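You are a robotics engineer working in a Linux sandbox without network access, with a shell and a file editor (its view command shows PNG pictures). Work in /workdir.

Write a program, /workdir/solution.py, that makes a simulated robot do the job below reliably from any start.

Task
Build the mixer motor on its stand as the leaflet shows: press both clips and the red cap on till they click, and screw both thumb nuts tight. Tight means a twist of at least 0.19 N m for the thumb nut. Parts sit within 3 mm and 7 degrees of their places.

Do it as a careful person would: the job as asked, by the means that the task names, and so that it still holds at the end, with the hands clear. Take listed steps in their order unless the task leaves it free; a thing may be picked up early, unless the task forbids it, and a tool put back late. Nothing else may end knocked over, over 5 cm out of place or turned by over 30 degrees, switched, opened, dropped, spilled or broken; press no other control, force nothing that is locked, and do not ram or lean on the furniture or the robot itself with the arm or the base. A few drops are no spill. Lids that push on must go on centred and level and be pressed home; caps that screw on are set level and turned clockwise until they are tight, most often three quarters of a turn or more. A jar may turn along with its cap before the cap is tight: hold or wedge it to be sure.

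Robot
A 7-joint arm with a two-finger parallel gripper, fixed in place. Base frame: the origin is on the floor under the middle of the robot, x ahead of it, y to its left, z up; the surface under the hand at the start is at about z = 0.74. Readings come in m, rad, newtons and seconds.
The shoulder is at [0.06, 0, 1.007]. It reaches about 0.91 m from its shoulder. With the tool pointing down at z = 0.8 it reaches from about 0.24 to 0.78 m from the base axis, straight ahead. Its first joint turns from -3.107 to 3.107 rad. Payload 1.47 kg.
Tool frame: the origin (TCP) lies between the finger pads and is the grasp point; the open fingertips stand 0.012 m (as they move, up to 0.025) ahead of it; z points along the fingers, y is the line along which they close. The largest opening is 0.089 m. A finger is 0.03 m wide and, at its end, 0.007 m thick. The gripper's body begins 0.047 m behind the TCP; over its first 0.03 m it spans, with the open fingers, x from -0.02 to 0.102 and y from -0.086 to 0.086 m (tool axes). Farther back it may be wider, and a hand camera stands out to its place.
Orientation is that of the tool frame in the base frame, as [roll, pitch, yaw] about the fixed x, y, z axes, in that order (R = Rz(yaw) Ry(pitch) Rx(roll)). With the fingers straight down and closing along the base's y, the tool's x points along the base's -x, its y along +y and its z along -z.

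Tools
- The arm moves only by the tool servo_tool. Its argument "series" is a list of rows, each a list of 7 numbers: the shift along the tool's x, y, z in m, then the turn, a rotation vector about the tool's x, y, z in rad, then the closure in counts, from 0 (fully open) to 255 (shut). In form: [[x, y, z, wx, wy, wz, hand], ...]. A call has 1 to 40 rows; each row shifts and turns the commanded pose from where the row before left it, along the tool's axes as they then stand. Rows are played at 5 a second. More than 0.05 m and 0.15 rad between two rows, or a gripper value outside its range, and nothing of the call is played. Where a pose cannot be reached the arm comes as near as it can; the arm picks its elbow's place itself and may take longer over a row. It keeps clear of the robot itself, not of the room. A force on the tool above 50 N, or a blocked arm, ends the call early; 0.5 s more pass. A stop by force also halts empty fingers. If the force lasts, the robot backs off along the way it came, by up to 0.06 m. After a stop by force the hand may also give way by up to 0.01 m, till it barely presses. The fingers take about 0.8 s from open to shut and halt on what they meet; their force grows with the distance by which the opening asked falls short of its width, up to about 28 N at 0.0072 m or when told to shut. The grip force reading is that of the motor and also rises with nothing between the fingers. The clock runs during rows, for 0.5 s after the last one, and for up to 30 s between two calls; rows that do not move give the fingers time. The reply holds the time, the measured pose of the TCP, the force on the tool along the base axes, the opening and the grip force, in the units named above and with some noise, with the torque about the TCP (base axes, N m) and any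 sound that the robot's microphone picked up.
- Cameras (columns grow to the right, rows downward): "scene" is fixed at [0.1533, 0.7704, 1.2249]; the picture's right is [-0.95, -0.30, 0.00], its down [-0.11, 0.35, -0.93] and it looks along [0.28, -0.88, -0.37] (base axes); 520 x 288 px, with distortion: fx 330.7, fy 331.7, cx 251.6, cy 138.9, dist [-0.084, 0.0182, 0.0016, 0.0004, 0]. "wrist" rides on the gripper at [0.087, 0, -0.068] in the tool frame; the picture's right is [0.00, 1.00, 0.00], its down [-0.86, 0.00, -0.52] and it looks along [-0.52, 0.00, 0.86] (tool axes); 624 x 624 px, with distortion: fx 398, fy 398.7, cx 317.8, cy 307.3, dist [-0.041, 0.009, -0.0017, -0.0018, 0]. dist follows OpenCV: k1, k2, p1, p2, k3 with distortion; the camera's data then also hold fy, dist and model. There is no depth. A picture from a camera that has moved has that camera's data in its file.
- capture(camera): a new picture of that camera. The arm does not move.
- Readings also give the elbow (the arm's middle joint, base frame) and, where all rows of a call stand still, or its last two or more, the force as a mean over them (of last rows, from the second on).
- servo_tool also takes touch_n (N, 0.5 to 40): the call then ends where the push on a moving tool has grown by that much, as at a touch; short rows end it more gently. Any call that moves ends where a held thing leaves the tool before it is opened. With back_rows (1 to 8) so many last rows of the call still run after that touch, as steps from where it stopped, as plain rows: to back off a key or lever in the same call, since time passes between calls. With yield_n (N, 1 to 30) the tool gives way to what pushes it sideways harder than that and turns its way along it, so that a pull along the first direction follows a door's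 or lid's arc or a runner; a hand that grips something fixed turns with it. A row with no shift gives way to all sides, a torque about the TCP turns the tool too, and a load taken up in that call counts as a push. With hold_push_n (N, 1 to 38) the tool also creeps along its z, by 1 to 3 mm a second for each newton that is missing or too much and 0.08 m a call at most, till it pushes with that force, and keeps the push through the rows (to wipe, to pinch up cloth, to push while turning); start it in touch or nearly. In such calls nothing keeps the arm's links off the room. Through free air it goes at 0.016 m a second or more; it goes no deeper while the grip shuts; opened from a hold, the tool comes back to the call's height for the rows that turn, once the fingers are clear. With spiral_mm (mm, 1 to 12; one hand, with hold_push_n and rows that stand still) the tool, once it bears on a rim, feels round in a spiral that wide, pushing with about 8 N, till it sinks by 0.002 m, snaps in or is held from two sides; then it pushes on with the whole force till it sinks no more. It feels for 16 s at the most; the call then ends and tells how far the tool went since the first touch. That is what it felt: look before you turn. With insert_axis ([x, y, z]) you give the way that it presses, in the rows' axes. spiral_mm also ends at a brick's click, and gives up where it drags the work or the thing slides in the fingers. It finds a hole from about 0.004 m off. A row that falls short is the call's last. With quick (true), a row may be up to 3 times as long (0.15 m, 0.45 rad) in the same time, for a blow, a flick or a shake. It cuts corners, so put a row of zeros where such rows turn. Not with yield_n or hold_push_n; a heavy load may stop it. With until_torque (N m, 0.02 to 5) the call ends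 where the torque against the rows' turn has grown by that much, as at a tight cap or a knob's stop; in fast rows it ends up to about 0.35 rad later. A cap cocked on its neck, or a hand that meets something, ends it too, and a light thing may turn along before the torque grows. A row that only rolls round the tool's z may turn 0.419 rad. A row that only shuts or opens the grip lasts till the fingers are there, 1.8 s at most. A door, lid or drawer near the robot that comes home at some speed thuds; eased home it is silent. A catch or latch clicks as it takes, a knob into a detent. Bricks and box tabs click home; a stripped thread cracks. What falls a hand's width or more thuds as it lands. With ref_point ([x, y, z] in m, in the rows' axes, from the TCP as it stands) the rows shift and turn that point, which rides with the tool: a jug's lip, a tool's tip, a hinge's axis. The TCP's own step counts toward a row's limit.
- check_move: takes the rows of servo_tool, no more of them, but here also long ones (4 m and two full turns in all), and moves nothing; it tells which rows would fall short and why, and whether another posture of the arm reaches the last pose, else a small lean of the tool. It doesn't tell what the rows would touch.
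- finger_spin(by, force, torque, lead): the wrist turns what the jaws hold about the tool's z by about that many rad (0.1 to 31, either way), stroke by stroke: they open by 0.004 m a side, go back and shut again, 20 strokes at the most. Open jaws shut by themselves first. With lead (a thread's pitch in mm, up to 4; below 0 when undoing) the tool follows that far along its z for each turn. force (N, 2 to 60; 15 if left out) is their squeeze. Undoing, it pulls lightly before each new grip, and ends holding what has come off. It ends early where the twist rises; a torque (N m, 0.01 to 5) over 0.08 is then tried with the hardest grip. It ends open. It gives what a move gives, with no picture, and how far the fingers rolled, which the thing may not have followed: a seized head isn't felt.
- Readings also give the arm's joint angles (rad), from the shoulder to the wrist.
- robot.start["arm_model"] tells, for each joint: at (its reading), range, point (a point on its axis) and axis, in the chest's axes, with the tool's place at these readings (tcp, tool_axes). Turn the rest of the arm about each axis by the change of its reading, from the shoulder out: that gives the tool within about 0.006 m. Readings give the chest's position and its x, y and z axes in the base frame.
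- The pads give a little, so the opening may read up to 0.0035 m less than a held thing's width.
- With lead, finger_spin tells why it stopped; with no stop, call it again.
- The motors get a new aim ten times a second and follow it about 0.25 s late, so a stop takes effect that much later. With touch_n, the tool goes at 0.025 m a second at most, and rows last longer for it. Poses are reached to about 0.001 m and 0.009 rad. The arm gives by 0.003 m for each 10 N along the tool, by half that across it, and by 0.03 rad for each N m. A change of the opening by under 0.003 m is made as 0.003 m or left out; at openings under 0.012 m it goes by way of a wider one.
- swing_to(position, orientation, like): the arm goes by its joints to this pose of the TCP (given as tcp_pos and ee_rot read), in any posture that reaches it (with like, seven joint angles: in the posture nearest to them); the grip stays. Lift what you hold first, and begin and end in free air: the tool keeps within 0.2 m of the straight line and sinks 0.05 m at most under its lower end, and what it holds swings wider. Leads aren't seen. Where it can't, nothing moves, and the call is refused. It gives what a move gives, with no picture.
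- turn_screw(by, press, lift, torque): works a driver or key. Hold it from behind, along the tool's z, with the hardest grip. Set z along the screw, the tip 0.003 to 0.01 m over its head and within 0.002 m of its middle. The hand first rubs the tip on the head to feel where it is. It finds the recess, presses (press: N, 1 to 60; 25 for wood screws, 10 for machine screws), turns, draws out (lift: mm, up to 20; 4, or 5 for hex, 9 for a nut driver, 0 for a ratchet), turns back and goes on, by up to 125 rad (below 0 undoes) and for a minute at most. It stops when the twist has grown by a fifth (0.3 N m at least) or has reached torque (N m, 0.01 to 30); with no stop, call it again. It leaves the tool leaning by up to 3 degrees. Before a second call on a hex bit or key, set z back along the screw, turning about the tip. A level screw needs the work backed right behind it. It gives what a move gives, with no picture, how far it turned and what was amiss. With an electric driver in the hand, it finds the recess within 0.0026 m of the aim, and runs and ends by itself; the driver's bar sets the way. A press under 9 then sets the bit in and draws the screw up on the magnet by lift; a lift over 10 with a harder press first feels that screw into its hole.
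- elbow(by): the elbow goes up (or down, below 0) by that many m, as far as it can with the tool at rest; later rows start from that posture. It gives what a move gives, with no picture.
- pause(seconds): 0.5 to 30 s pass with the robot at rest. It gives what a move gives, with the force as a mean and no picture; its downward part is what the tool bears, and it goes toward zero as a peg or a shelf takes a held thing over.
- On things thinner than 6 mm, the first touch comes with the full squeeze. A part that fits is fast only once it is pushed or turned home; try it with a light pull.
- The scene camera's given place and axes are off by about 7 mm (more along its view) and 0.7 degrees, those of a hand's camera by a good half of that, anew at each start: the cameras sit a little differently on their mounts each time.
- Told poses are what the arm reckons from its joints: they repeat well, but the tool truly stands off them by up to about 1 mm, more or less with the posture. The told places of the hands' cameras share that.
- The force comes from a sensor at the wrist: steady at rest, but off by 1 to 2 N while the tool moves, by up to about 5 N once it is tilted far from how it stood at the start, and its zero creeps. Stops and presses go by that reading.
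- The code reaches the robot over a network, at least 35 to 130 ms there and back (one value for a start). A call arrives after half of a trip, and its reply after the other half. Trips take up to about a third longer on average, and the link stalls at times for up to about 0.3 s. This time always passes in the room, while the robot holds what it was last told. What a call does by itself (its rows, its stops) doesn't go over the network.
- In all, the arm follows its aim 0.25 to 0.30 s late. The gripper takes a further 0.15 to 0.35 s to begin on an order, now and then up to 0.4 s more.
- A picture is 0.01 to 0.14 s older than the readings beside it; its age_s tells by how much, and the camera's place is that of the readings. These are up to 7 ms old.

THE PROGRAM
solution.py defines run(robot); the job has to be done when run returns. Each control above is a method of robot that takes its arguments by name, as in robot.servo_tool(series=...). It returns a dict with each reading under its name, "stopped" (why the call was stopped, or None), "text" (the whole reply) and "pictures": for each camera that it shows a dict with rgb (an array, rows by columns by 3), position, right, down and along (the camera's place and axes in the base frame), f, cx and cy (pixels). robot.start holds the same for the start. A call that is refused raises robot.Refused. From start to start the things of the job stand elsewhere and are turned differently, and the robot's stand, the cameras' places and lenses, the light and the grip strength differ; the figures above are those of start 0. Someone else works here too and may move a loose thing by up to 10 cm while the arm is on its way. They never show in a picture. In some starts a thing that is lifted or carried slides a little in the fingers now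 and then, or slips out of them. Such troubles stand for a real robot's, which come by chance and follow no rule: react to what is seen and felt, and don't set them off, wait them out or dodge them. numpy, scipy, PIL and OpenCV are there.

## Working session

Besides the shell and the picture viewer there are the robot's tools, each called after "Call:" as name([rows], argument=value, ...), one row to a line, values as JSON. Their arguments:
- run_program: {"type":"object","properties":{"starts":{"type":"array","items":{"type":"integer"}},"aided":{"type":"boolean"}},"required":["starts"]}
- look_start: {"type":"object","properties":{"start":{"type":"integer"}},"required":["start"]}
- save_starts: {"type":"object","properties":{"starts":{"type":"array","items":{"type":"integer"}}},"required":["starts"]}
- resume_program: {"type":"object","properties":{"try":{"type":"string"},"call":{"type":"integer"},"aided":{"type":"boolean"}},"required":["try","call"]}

Start 0 reads:
time_s: 0.0
tcp_pos: [0.3654, 0.1404, 1.1108]
ee_rot: [-3.141, 0.0, -3.14]
contact_force: [0.0, 0.0, 0.0]
moment: [0.0, 0.0, 0.0]
grip_width: 0.0888
grasp_force: 0.1
joint angles: [1.206, -0.576, -0.539, 2.061, -0.284, 1.588, -2.407]
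elbow: [0.0421, -0.1229, 1.277]
chest position: [-0.0001, 0.0002, 1.0069]
chest axes: [[1.0, 0.0004, 0.0], [-0.0004, 1.0, 0.0], [0.0, 0.0, 1.0]]
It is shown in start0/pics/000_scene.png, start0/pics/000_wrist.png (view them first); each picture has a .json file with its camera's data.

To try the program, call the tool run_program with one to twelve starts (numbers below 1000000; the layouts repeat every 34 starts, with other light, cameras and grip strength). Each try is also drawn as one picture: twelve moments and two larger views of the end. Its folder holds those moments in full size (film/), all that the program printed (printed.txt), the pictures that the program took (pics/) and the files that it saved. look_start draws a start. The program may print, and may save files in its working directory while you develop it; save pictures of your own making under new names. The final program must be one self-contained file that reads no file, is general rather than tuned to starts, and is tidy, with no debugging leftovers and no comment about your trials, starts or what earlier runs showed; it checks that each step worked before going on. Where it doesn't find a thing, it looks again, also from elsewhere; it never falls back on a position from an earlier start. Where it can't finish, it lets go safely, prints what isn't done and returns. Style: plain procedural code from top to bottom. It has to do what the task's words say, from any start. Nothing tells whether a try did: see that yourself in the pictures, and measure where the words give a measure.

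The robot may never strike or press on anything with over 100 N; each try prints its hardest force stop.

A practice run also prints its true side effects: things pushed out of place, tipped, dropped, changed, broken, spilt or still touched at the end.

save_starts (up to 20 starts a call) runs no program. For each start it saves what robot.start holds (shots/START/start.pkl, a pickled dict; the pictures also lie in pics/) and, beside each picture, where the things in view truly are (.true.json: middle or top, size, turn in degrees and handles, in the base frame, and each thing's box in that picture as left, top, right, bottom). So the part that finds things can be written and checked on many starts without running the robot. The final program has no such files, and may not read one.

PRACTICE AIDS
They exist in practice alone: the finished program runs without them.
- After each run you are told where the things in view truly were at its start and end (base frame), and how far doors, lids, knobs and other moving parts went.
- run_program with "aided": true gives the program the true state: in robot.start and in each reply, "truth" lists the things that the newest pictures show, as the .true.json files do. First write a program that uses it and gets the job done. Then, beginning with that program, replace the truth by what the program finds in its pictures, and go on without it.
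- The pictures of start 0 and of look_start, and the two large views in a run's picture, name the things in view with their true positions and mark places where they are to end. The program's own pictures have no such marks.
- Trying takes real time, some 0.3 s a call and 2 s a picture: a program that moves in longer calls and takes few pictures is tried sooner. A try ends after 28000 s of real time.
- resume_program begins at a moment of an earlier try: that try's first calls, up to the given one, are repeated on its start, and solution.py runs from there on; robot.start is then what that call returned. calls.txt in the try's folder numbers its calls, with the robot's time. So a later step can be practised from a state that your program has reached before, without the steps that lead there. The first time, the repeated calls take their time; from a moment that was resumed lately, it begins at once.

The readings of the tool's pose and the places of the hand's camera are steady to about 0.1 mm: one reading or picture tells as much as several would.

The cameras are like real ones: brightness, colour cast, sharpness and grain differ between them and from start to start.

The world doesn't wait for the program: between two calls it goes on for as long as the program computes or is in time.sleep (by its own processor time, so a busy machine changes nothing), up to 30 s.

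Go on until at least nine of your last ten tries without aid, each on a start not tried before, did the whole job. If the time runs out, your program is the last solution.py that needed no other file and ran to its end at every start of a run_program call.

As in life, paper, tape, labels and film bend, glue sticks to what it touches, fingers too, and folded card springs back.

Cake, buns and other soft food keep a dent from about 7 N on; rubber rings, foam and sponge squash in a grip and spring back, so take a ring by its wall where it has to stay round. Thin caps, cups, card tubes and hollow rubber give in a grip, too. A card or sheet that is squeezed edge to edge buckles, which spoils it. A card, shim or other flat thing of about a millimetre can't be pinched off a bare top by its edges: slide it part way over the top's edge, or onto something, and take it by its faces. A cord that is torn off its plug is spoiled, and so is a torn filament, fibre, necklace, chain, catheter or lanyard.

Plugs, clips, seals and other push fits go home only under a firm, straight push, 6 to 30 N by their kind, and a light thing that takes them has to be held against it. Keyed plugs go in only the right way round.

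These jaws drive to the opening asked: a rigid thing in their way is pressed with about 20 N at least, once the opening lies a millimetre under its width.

View /workdir/start0/pics/000_scene.png

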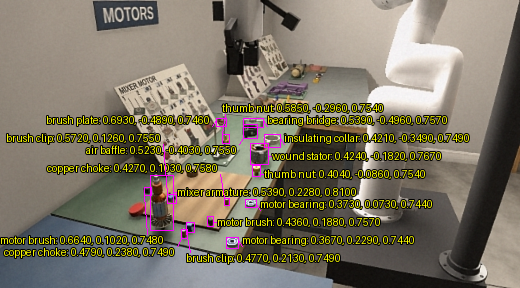

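View /workdir/start0/pics/000_wrist.png

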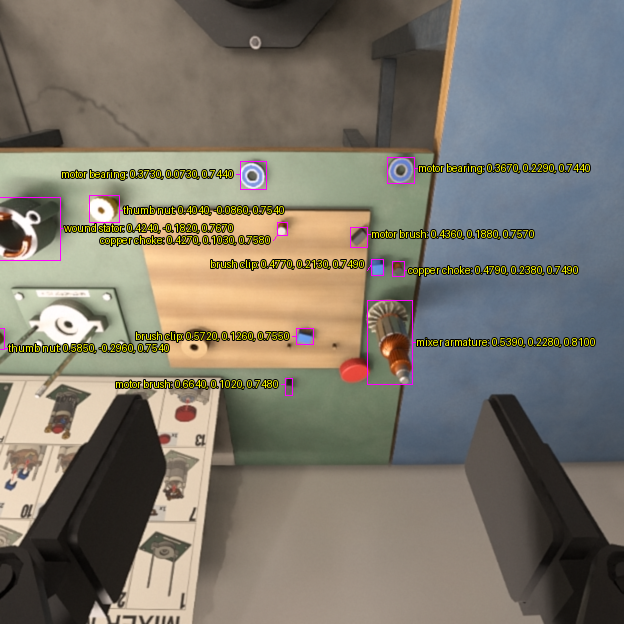

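```bash
cd /workdir; ls -laR . | head -50; cat start0/pics/*.json; nproc; free -g; python3 -c "import cv2, scipy, numpy; print(cv2.__version__, scipy.__version__, numpy.__version__)"
```

```text
.:
total 16
drwxr-xr-x  4 agent agent 4096 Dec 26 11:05 .
drwxr-xr-x 22 root  root  4096 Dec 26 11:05 ..
drwxr-xr-x  2 agent agent 4096 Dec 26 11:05 pics
drwxr-xr-x  3 agent agent 4096 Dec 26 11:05 start0

./pics:
total 8
drwxr-xr-x 2 agent agent 4096 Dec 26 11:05 .
drwxr-xr-x 4 agent agent 4096 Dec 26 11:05 ..

./start0:
total 12
drwxr-xr-x 3 agent agent 4096 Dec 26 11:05 .
drwxr-xr-x 4 agent agent 4096 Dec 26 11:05 ..
drwxr-xr-x 2 agent agent 4096 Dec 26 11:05 pics

./start0/pics:
total 688
drwxr-xr-x 2 agent agent   4096 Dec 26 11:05 .
drwxr-xr-x 3 agent agent   4096 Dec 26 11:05 ..
-rw-r--r-- 1 agent agent    273 Jan  1  1970 000_scene.json
-rw-r--r-- 1 agent agent 248290 Jan  1  1970 000_scene.png
-rw-r--r-- 1 agent agent    274 Jan  1  1970 000_wrist.json
-rw-r--r-- 1 agent agent 437533 Jan  1  1970 000_wrist.png
{"position": [0.1533, 0.7704, 1.2249], "right": [-0.9534, -0.3017, 0.0], "down": [-0.1123, 0.355, -0.9281], "along": [0.28, -0.8848, -0.3724], "f": 330.7, "cx": 251.6, "cy": 138.9, "fy": 331.7, "dist": [-0.084, 0.0182, 0.0016, 0.0004, 0], "model": "radial", "age_s": 0.095}{"position": [0.2786, 0.1399, 1.1792], "right": [-0.0023, 1.0, -0.0003], "down": [0.8552, 0.0021, 0.5184], "along": [0.5184, 0.0009, -0.8552], "f": 398.0, "cx": 317.8, "cy": 307.3, "fy": 398.7, "dist": [-0.041, 0.009, -0.0017, -0.0018, 0], "model": "radial", "age_s": 0.106}2
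               total        used        free      shared  buff/cache   available
Mem:               3           0           3           0           0           3
Swap:              0           0           0
4.12.0 1.16.1 2.3.5
```

Call:
save_starts(starts=[0,1,2,3,4,5,6,7,8,9,10,11,12,13,14,15,16,17,18,19])

```text
shots/0: start.pkl, pics/000_scene.true.json, pics/000_wrist.true.json
shots/1: start.pkl, pics/000_scene.true.json, pics/000_wrist.true.json
shots/2: start.pkl, pics/000_scene.true.json, pics/000_wrist.true.json
shots/3: start.pkl, pics/000_scene.true.json, pics/000_wrist.true.json
shots/4: start.pkl, pics/000_scene.true.json, pics/000_wrist.true.json
shots/5: start.pkl, pics/000_scene.true.json, pics/000_wrist.true.json
shots/6: start.pkl, pics/000_scene.true.json, pics/000_wrist.true.json
shots/7: start.pkl, pics/000_scene.true.json, pics/000_wrist.true.json
shots/8: start.pkl, pics/000_scene.true.json, pics/000_wrist.true.json
shots/9: start.pkl, pics/000_scene.true.json, pics/000_wrist.true.json
shots/10: start.pkl, pics/000_scene.true.json, pics/000_wrist.true.json
shots/11: start.pkl, pics/000_scene.true.json, pics/000_wrist.true.json
shots/12: start.pkl, pics/000_scene.true.json, pics/000_wrist.true.json
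shots/13: start.pkl, pics/000_scene.true.json, pics/000_wrist.true.json
shots/14: start.pkl, pics/000_scene.true.json, pics/000_wrist.true.json
shots/15: start.pkl, pics/000_scene.true.json, pics/000_wrist.true.json
shots/16: start.pkl, pics/000_scene.true.json, pics/000_wrist.true.json
shots/17: start.pkl, pics/000_scene.true.json, pics/000_wrist.true.json
shots/18: start.pkl, pics/000_scene.true.json, pics/000_wrist.true.json
shots/19: start.pkl, pics/000_scene.true.json, pics/000_wrist.true.json
```

Call:
look_start(start=1)

```text
time_s: 0.0
tcp_pos: [0.4458, 0.1866, 1.0958]
ee_rot: [-3.141, 0.002, 3.142]
contact_force: [0.0, 0.0, 0.0]
moment: [0.0, 0.0, 0.0]
grip_width: 0.0887
grasp_force: 0.0
joint angles: [1.302, -0.237, -0.742, 1.85, -0.161, 1.468, -2.55]
elbow: [0.086, -0.04, 1.3008]
chest position: [0.0, 0.0, 1.007]
chest axes: [[1.0, 0.0, 0.0], [0.0, 1.0, 0.0], [0.0, 0.0, 1.0]]
pictures: runs/002_start1/pics/000_scene.png, runs/002_start1/pics/000_wrist.png
```

View /workdir/runs/002_start1/pics/000_scene.png

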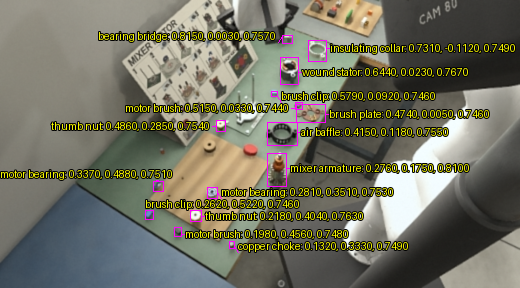

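View /workdir/runs/002_start1/pics/000_wrist.png

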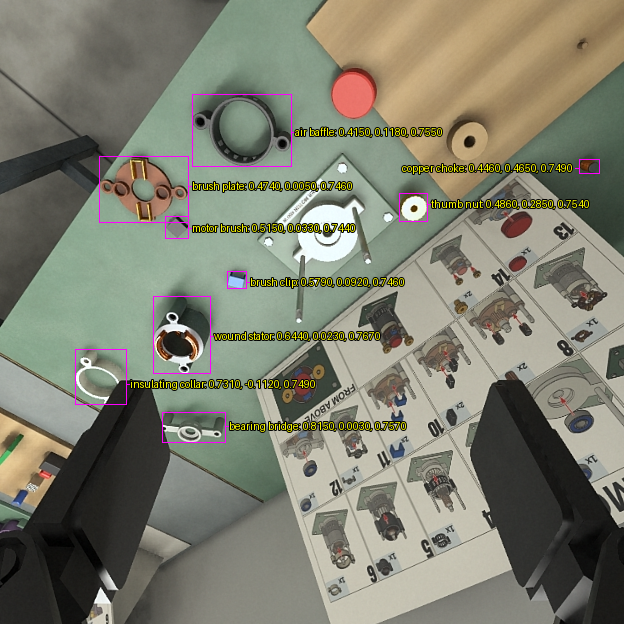

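```bash
cd /workdir; ls -R shots/0 runs; cat shots/0/pics/000_scene.true.json; echo; cat shots/0/pics/000_wrist.true.json; python3 -c "
import pickle
d=pickle.load(open('shots/0/start.pkl','rb'))
for k,v in d.items():
    if k!='pictures': print(k,v)
print({k:list(v.keys()) for k,v in d['pictures'].items()})
"
```

```text
runs:
002_start1

runs/002_start1:
pics

runs/002_start1/pics:
000_scene.json
000_scene.png
000_wrist.json
000_wrist.png

shots/0:
pics
start.pkl

shots/0/pics:
000_scene.json
000_scene.png
000_scene.true.json
000_wrist.json
000_wrist.png
000_wrist.true.json
{"time_s": 0.0, "things": [{"name": "motor bearing", "centre": [0.367, 0.229, 0.744], "size": [0.026, 0.026, 0.008], "yaw": 9.0, "tilt": 0, "foot_top_z": [0.74, 0.748], "box": [226, 237, 238, 248]}, {"name": "motor bearing", "centre": [0.373, 0.073, 0.744], "size": [0.026, 0.026, 0.008], "yaw": 116.0, "tilt": 0, "foot_top_z": [0.74, 0.748], "box": [245, 199, 256, 207]}, {"name": "mixer armature", "centre": [0.539, 0.228, 0.81], "size": [0.049, 0.049, 0.14], "yaw": -50.0, "tilt": 0, "foot_top_z": [0.74, 0.88], "box": [150, 175, 173, 230]}, {"name": "air baffle", "centre": [0.523, -0.403, 0.755], "size": [0.09, 0.059, 0.03], "yaw": 84.0, "tilt": 0, "foot_top_z": [0.74, 0.77], "box": [243, 124, 257, 138]}, {"name": "wound stator", "centre": [0.424, -0.182, 0.767], "size": [0.09, 0.059, 0.054], "yaw": 118.0, "tilt": 0, "foot_top_z": [0.74, 0.794], "box": [250, 143, 268, 164]}, {"name": "insulating collar", "centre": [0.421, -0.349, 0.749], "size": [0.09, 0.059, 0.018], "yaw": 85.0, "tilt": 0, "foot_top_z": [0.74, 0.758], "box": [264, 134, 280, 147]}, {"name": "brush plate", "centre": [0.693, -0.489, 0.746], "size": [0.09, 0.065, 0.012], "yaw": 102.0, "tilt": 0, "foot_top_z": [0.74, 0.752], "box": [216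, 118, 226, 126]}, {"name": "motor brush", "centre": [0.436, 0.188, 0.757], "size": [0.008, 0.017, 0.016], "yaw": -133.0, "tilt": 0, "foot_top_z": [0.749, 0.765], "box": [207, 216, 213, 226]}, {"name": "copper choke", "centre": [0.427, 0.103, 0.758], "size": [0.011, 0.011, 0.018], "yaw": -145.0, "tilt": 0, "foot_top_z": [0.749, 0.767], "box": [224, 198, 229, 205]}, {"name": "motor brush", "centre": [0.664, 0.102, 0.748], "size": [0.008, 0.017, 0.016], "yaw": 82.0, "tilt": 0, "foot_top_z": [0.74, 0.756], "box": [144, 187, 151, 195]}, {"name": "copper choke", "centre": [0.479, 0.238, 0.749], "size": [0.011, 0.011, 0.018], "yaw": -103.0, "tilt": 0, "foot_top_z": [0.74, 0.758], "box": [181, 229, 187, 238]}, {"name": "bearing bridge", "centre": [0.539, -0.496, 0.757], "size": [0.09, 0.034, 0.033], "yaw": 7.0, "tilt": 0, "foot_top_z": [0.74, 0.773], "box": [243, 118, 263, 127]}, {"name": "brush clip", "centre": [0.477, 0.213, 0.749], "size": [0.018, 0.013, 0.013], "yaw": -86.0, "tilt": 90, "foot_top_z": [0.74, 0.758], "box": [186, 222, 194, 232]}, {"name": "thumb nut", "centre": [0.404, -0.086, 0.754], "size": [0.026, 0.026, 0.028], "yaw": 43.0, "tilt": 0, "foot_top_z": [0.74, 0.768], "box": [252, 165, 260, 176]}, {"name": "brush clip", "centre": [0.572, 0.126, 0.755], "size": [0.018, 0.013, 0.013], "yaw": 74.0, "tilt": 0, "foot_top_z": [0.749, 0.762], "box": [167, 194, 176, 203]}, {"name": "thumb nut", "centre": [0.585, -0.296, 0.754], "size": [0.026, 0.026, 0.028], "yaw": -134.0, "tilt": 180, "foot_top_z": [0.74, 0.768], "box": [222, 134, 229, 143]}]}
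{"time_s": 0.0, "things": [{"name": "motor bearing", "centre": [0.367, 0.229, 0.744], "size": [0.026, 0.026, 0.008], "yaw": 9.0, "tilt": 0, "foot_top_z": [0.74, 0.748], "box": [387, 157, 414, 183]}, {"name": "motor bearing", "centre": [0.373, 0.073, 0.744], "size": [0.026, 0.026, 0.008], "yaw": 116.0, "tilt": 0, "foot_top_z": [0.74, 0.748], "box": [240, 161, 266, 189]}, {"name": "mixer armature", "centre": [0.539, 0.228, 0.81], "size": [0.049, 0.049, 0.14], "yaw": -50.0, "tilt": 0, "foot_top_z": [0.74, 0.88], "box": [367, 300, 412, 384]}, {"name": "air baffle", "centre": [0.523, -0.403, 0.755], "size": [0.09, 0.059, 0.03], "yaw": 84.0, "tilt": 0, "foot_top_z": [0.74, 0.77]}, {"name": "wound stator", "centre": [0.424, -0.182, 0.767], "size": [0.09, 0.059, 0.054], "yaw": 118.0, "tilt": 0, "foot_top_z": [0.74, 0.794], "box": [-11, 197, 60, 260]}, {"name": "insulating collar", "centre": [0.421, -0.349, 0.749], "size": [0.09, 0.059, 0.018], "yaw": 85.0, "tilt": 0, "foot_top_z": [0.74, 0.758]}, {"name": "brush plate", "centre": [0.693, -0.489, 0.746], "size": [0.09, 0.065, 0.012], "yaw": 102.0, "tilt": 0, "foot_top_z": [0.74, 0.752]}, {"name": "motor brush", "centre": [0.436, 0.188, 0.757], "size": [0.008, 0.017, 0.016], "yaw": -133.0, "tilt": 0, "foot_top_z": [0.749, 0.765], "box": [350, 227, 367, 247]}, {"name": "copper choke", "centre": [0.427, 0.103, 0.758], "size": [0.011, 0.011, 0.018], "yaw": -145.0, "tilt": 0, "foot_top_z": [0.749, 0.767], "box": [277, 222, 287, 235]}, {"name": "motor brush", "centre": [0.664, 0.102, 0.748], "size": [0.008, 0.017, 0.016], "yaw": 82.0, "tilt": 0, "foot_top_z": [0.74, 0.756], "box": [285, 378, 292, 395]}, {"name": "copper choke", "centre": [0.479, 0.238, 0.749], "size": [0.011, 0.011, 0.018], "yaw": -103.0, "tilt": 0, "foot_top_z": [0.74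, 0.758], "box": [392, 261, 404, 276]}, {"name": "bearing bridge", "centre": [0.539, -0.496, 0.757], "size": [0.09, 0.034, 0.033], "yaw": 7.0, "tilt": 0, "foot_top_z": [0.74, 0.773]}, {"name": "brush clip", "centre": [0.477, 0.213, 0.749], "size": [0.018, 0.013, 0.013], "yaw": -86.0, "tilt": 90, "foot_top_z": [0.74, 0.758], "box": [371, 259, 383, 275]}, {"name": "thumb nut", "centre": [0.404, -0.086, 0.754], "size": [0.026, 0.026, 0.028], "yaw": 43.0, "tilt": 0, "foot_top_z": [0.74, 0.768], "box": [89, 195, 119, 222]}, {"name": "brush clip", "centre": [0.572, 0.126, 0.755], "size": [0.018, 0.013, 0.013], "yaw": 74.0, "tilt": 0, "foot_top_z": [0.749, 0.762], "box": [296, 328, 313, 344]}, {"name": "thumb nut", "centre": [0.585, -0.296, 0.754], "size": [0.026, 0.026, 0.028], "yaw": -134.0, "tilt": 180, "foot_top_z": [0.74, 0.768], "box": [-10, 328, 4, 349]}]}stopped None
text time_s: 0.0
tcp_pos: [0.3654, 0.1404, 1.1108]
ee_rot: [-3.141, 0.0, -3.14]
contact_force: [0.0, 0.0, 0.0]
moment: [0.0, 0.0, 0.0]
grip_width: 0.0888
grasp_force: 0.1
joint angles: [1.206, -0.576, -0.539, 2.061, -0.284, 1.588, -2.407]
elbow: [0.0421, -0.1229, 1.277]
chest position: [-0.0001, 0.0002, 1.0069]
chest axes: [[1.0, 0.0004, 0.0], [-0.0004, 1.0, 0.0], [0.0, 0.0, 1.0]]
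time_s 0.0
tcp_pos [0.3654, 0.1404, 1.1108]
ee_rot [-3.141, 0.0, -3.14]
contact_force [0.0, 0.0, 0.0]
moment [0.0, 0.0, 0.0]
grip_width 0.0888
grasp_force 0.1
joint angles [1.206, -0.576, -0.539, 2.061, -0.284, 1.588, -2.407]
elbow [0.0421, -0.1229, 1.277]
chest position [-0.0001, 0.0002, 1.0069]
chest axes [[1.0, 0.0004, 0.0], [-0.0004, 1.0, 0.0], [0.0, 0.0, 1.0]]
arm_model {'at': [1.20585, -0.57631, -0.53931, 2.06106, -0.28414, 1.58842, -2.40663], 'range': [[-3.05433, 3.05433], [-2.02458, 2.05949], [-3.05433, 3.05433], [-0.05236, 3.15905], [-3.05433, 3.05433], [-1.65806, 3.10669], [-3.05433, 3.05433]], 'point': [[0.06, 0.0, 0.0], [0.06, 0.0, 0.0], [0.003, -0.1492, 0.2457], [0.0417, -0.1235, 0.2702], [0.3092, 0.0893, 0.3507], [0.3092, 0.0893, 0.3507], [0.3655, 0.1403, 0.2537]], 'axis': [[0.0, 0.0, 1.0], [-0.9342, 0.3569, 0.0], [-0.1945, -0.5091, 0.8385], [-0.6479, 0.7084, 0.2799], [0.7413, 0.6709, 0.0177], [-0.671, 0.7414, -0.0004], [0.0003, -0.0003, -1.0]], 'slides': [False, False, False, False, False, False, False], 'tcp': [0.3656, 0.1403, 0.1039], 'tool_axes': [[-1.0, -0.0006, -0.0003], [-0.0006, 1.0, -0.0003], [0.0003, -0.0003, -1.0]]}
{'scene': ['position', 'right', 'down', 'along', 'f', 'cx', 'cy', 'fy', 'dist', 'model', 'age_s', 'rgb'], 'wrist': ['position', 'right', 'down', 'along', 'f', 'cx', 'cy', 'fy', 'dist', 'model', 'age_s', 'rgb']}
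```

Call:
save_starts(starts=[20,21,22,23,24,25,26,27,28,29,30,31,32,33])

```text
shots/20: start.pkl, pics/000_scene.true.json, pics/000_wrist.true.json
shots/21: start.pkl, pics/000_scene.true.json, pics/000_wrist.true.json
shots/22: start.pkl, pics/000_scene.true.json, pics/000_wrist.true.json
shots/23: start.pkl, pics/000_scene.true.json, pics/000_wrist.true.json
shots/24: start.pkl, pics/000_scene.true.json, pics/000_wrist.true.json
shots/25: start.pkl, pics/000_scene.true.json, pics/000_wrist.true.json
shots/26: start.pkl, pics/000_scene.true.json, pics/000_wrist.true.json
shots/27: start.pkl, pics/000_scene.true.json, pics/000_wrist.true.json
shots/28: start.pkl, pics/000_scene.true.json, pics/000_wrist.true.json
shots/29: start.pkl, pics/000_scene.true.json, pics/000_wrist.true.json
shots/30: start.pkl, pics/000_scene.true.json, pics/000_wrist.true.json
shots/31: start.pkl, pics/000_scene.true.json, pics/000_wrist.true.json
shots/32: start.pkl, pics/000_scene.true.json, pics/000_wrist.true.json
shots/33: start.pkl, pics/000_scene.true.json, pics/000_wrist.true.json
```

```bash
cd /workdir; mkdir -p tmp; cat > tools.py <<'EOF'
import pickle, json, numpy as np, cv2
def load(s):
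    return pickle.load(open(f'/workdir/shots/{s}/start.pkl','rb'))
def truth(s):
    a=json.load(open(f'/workdir/shots/{s}/pics/000_scene.true.json'))['things']
    b=json.load(open(f'/workdir/shots/{s}/pics/000_wrist.true.json'))['things']
    out=list(a)
    for t in b:
        if not any(t['centre']==u['centre'] for u in out): out.append(t)
    return out
def montage(ims, cols, path):
    h=max(i.shape[0] for i in ims); w=max(i.shape[1] for i in ims)
    rows=(len(ims)+cols-1)//cols
    M=np.zeros((rows*h,cols*w,3),np.uint8)
    for k,i in enumerate(ims):
        M[(k//cols)*h:(k//cols)*h+i.shape[0],(k%cols)*w:(k%cols)*w+i.shape[1]]=i
    cv2.imwrite(path,M[...,::-1])
EOF
python3 -c "
from tools import *
for g in range(3):
    ims=[]
    for s in range(g*12,min(34,g*12+12)):
        im=load(s)['pictures']['wrist']['rgb'].copy()
        im=cv2.resize(im,(480,480),interpolation=cv2.INTER_AREA)
        cv2.putText(im,str(s),(5,25),0,0.9,(255,255,0),2)
        ims.append(im)
    montage(ims,4,f'tmp/w{g}.png')
ims=[]
for s in range(16):
    im=load(s)['pictures']['scene']['rgb'].copy()
    cv2.putText(im,str(s),(5,25),0,0.9,(255,255,0),2)
    ims.append(im)
montage(ims,4,'tmp/s0.png')
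import collections
c=collections.Counter()
for s in range(34):
    T=truth(s)
    d=load(s)
    print(s,len(T),d['tcp_pos'],d['chest position'], 'rmin/max',[round(f(np.hypot(t['centre'][0],t['centre'][1]) for t in T),3) for f in (min,max)], min(t['foot_top_z'][0] for t in T))
    for t in T: c[(t['name'],tuple(t['size']),t['tilt'],round(t['foot_top_z'][1]-t['foot_top_z'][0],3))]+=1
for k in sorted(c): print(k,c[k])
"
```

```text
0 16 [0.3654, 0.1404, 1.1108] [-0.0001, 0.0002, 1.0069] rmin/max [np.float64(0.38), np.float64(0.848)] 0.74
1 16 [0.4458, 0.1866, 1.0958] [0.0, 0.0, 1.007] rmin/max [np.float64(0.327), np.float64(0.815)] 0.739
2 16 [0.1038, 0.4245, 1.1053] [0.0001, -0.0, 1.007] rmin/max [np.float64(0.424), np.float64(0.824)] 0.74
3 16 [0.3611, 0.3383, 1.0447] [-0.0, -0.0002, 1.0069] rmin/max [np.float64(0.378), np.float64(0.897)] 0.74
4 16 [0.3641, 0.1442, 1.0924] [-0.0, 0.0, 1.0071] rmin/max [np.float64(0.374), np.float64(0.866)] 0.74
5 13 [0.3707, -0.1117, 1.0879] [0.0, -0.0, 1.007] rmin/max [np.float64(0.408), np.float64(0.841)] 0.739
6 16 [0.2143, 0.4274, 1.0889] [0.0, 0.0, 1.0072] rmin/max [np.float64(0.386), np.float64(0.797)] 0.74
7 16 [0.2029, 0.3396, 1.0497] [-0.0001, -0.0001, 1.0071] rmin/max [np.float64(0.433), np.float64(0.787)] 0.735
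8 16 [0.3589, -0.1704, 1.1206] [0.0, -0.0001, 1.0071] rmin/max [np.float64(0.362), np.float64(0.706)] 0.74
9 16 [0.3664, 0.1387, 1.0834] [-0.0001, -0.0001, 1.0069] rmin/max [np.float64(0.391), np.float64(0.869)] 0.74
10 16 [0.2328, 0.3957, 1.1367] [0.0, 0.0001, 1.007] rmin/max [np.float64(0.369), np.float64(0.797)] 0.74
11 16 [0.4114, 0.2121, 1.0716] [-0.0001, 0.0001, 1.0071] rmin/max [np.float64(0.471), np.float64(0.932)] 0.737
12 16 [0.3673, 0.3875, 1.111] [-0.0002, -0.0, 1.0068] rmin/max [np.float64(0.43), np.float64(0.82)] 0.74
13 16 [0.3893, -0.0435, 1.1368] [-0.0001, 0.0, 1.0069] rmin/max [np.float64(0.416), np.float64(0.847)] 0.74
14 16 [0.3847, 0.0733, 1.0743] [-0.0001, -0.0001, 1.0069] rmin/max [np.float64(0.38), np.float64(0.765)] 0.739
15 15 [0.379, 0.0744, 1.1177] [-0.0002, 0.0, 1.0071] rmin/max [np.float64(0.323), np.float64(0.791)] 0.723
16 16 [0.3494, -0.0783, 1.134] [-0.0001, 0.0002, 1.007] rmin/max [np.float64(0.311), np.float64(0.732)] 0.74
17 16 [0.3899, 0.0368, 1.0731] [0.0002, 0.0, 1.0069] rmin/max [np.float64(0.481), np.float64(0.892)] 0.737
18 16 [0.446, -0.1232, 1.098] [0.0001, 0.0001, 1.0071] rmin/max [np.float64(0.394), np.float64(0.787)] 0.739
19 16 [0.3771, 0.2688, 1.1233] [-0.0, -0.0, 1.007] rmin/max [np.float64(0.321), np.float64(0.792)] 0.739
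20 16 [0.1918, 0.3869, 1.0938] [-0.0001, 0.0001, 1.007] rmin/max [np.float64(0.344), np.float64(0.82)] 0.74
21 15 [0.4465, -0.1209, 1.0512] [0.0, 0.0, 1.0069] rmin/max [np.float64(0.394), np.float64(0.739)] 0.738
22 16 [0.2891, -0.3441, 1.0797] [0.0, 0.0001, 1.007] rmin/max [np.float64(0.311), np.float64(0.83)] 0.74
23 16 [0.2282, 0.3041, 1.061] [-0.0001, -0.0001, 1.007] rmin/max [np.float64(0.334), np.float64(0.854)] 0.74
24 16 [0.3083, 0.4041, 1.055] [0.0001, -0.0001, 1.0071] rmin/max [np.float64(0.434), np.float64(0.818)] 0.737
25 16 [0.4095, 0.2704, 1.0436] [-0.0, 0.0, 1.007] rmin/max [np.float64(0.423), np.float64(0.757)] 0.738
26 16 [0.4693, 0.0066, 1.1368] [0.0001, 0.0001, 1.0072] rmin/max [np.float64(0.395), np.float64(0.808)] 0.737
27 16 [0.4746, 0.2443, 1.0893] [-0.0001, 0.0002, 1.007] rmin/max [np.float64(0.501), np.float64(0.889)] 0.74
28 14 [0.3863, -0.0497, 1.0756] [-0.0001, -0.0001, 1.007] rmin/max [np.float64(0.328), np.float64(0.834)] 0.74
29 16 [0.4005, 0.2323, 1.0662] [0.0001, -0.0002, 1.007] rmin/max [np.float64(0.367), np.float64(0.817)] 0.738
30 16 [0.1516, 0.4729, 1.138] [-0.0001, -0.0, 1.0071] rmin/max [np.float64(0.43), np.float64(0.874)] 0.739
31 16 [0.4199, 0.3128, 1.1451] [-0.0001, -0.0, 1.007] rmin/max [np.float64(0.488), np.float64(0.91)] 0.738
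32 16 [0.2913, 0.433, 1.0507] [0.0, 0.0001, 1.0072] rmin/max [np.float64(0.373), np.float64(0.832)] 0.739
33 16 [0.2393, 0.4019, 1.1107] [-0.0, 0.0, 1.0072] rmin/max [np.float64(0.382), np.float64(0.758)] 0.74
('air baffle', (0.09, 0.059, 0.03), 0, 0.03) 34
('bearing bridge', (0.09, 0.034, 0.033), 0, 0.033) 34
('bearing cap', (0.04, 0.04, 0.013), 0, 0.013) 11
('bearing cap', (0.04, 0.04, 0.013), 10, 0.021) 1
('bearing cap', (0.04, 0.04, 0.013), 10, 0.023) 1
('bearing cap', (0.04, 0.04, 0.013), 11, 0.022) 2
('brush clip', (0.018, 0.013, 0.013), 0, 0.013) 54
('brush clip', (0.018, 0.013, 0.013), 90, 0.013) 1
('brush clip', (0.018, 0.013, 0.013), 90, 0.018) 2
('brush clip', (0.018, 0.013, 0.013), 180, 0.013) 4
('brush plate', (0.09, 0.065, 0.012), 0, 0.012) 33
('copper choke', (0.011, 0.011, 0.018), 0, 0.018) 49
('copper choke', (0.011, 0.011, 0.018), 90, 0.013) 5
('copper choke', (0.011, 0.011, 0.018), 90, 0.015) 1
('insulating collar', (0.09, 0.059, 0.018), 0, 0.018) 33
('mixer armature', (0.049, 0.049, 0.14), 0, 0.14) 33
('mixer armature', (0.049, 0.049, 0.14), 44, 0.14) 1
('motor bearing', (0.026, 0.026, 0.008), 0, 0.008) 60
('motor bearing', (0.026, 0.026, 0.008), 19, 0.018) 1
('motor bearing', (0.026, 0.026, 0.008), 20, 0.02) 1
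('motor bearing', (0.026, 0.026, 0.008), 28, 0.024) 1
('motor bearing', (0.026, 0.026, 0.008), 28, 0.025) 1
('motor bearing', (0.026, 0.026, 0.008), 32, 0.026) 1
('motor bearing', (0.026, 0.026, 0.008), 35, 0.027) 1
('motor bearing', (0.026, 0.026, 0.008), 39, 0.024) 1
('motor brush', (0.008, 0.017, 0.016), 0, 0.016) 56
('motor brush', (0.008, 0.017, 0.016), 46, 0.017) 1
('motor brush', (0.008, 0.017, 0.016), 90, 0.008) 5
('motor brush', (0.008, 0.017, 0.016), 90, 0.017) 2
('motor leaflet', (0.42, 0.193, 0.265), 0, 0.265) 2
('motor parts board', (0.26, 0.22, 0.027), 0, 0.027) 3
('thumb nut', (0.026, 0.026, 0.028), 0, 0.028) 60
('thumb nut', (0.026, 0.026, 0.028), 96, 0.038) 1
('thumb nut', (0.026, 0.026, 0.028), 150, 0.041) 1
('thumb nut', (0.026, 0.026, 0.028), 152, 0.041) 1
('thumb nut', (0.026, 0.026, 0.028), 180, 0.028) 5
('wound stator', (0.09, 0.059, 0.054), 0, 0.054) 34
```

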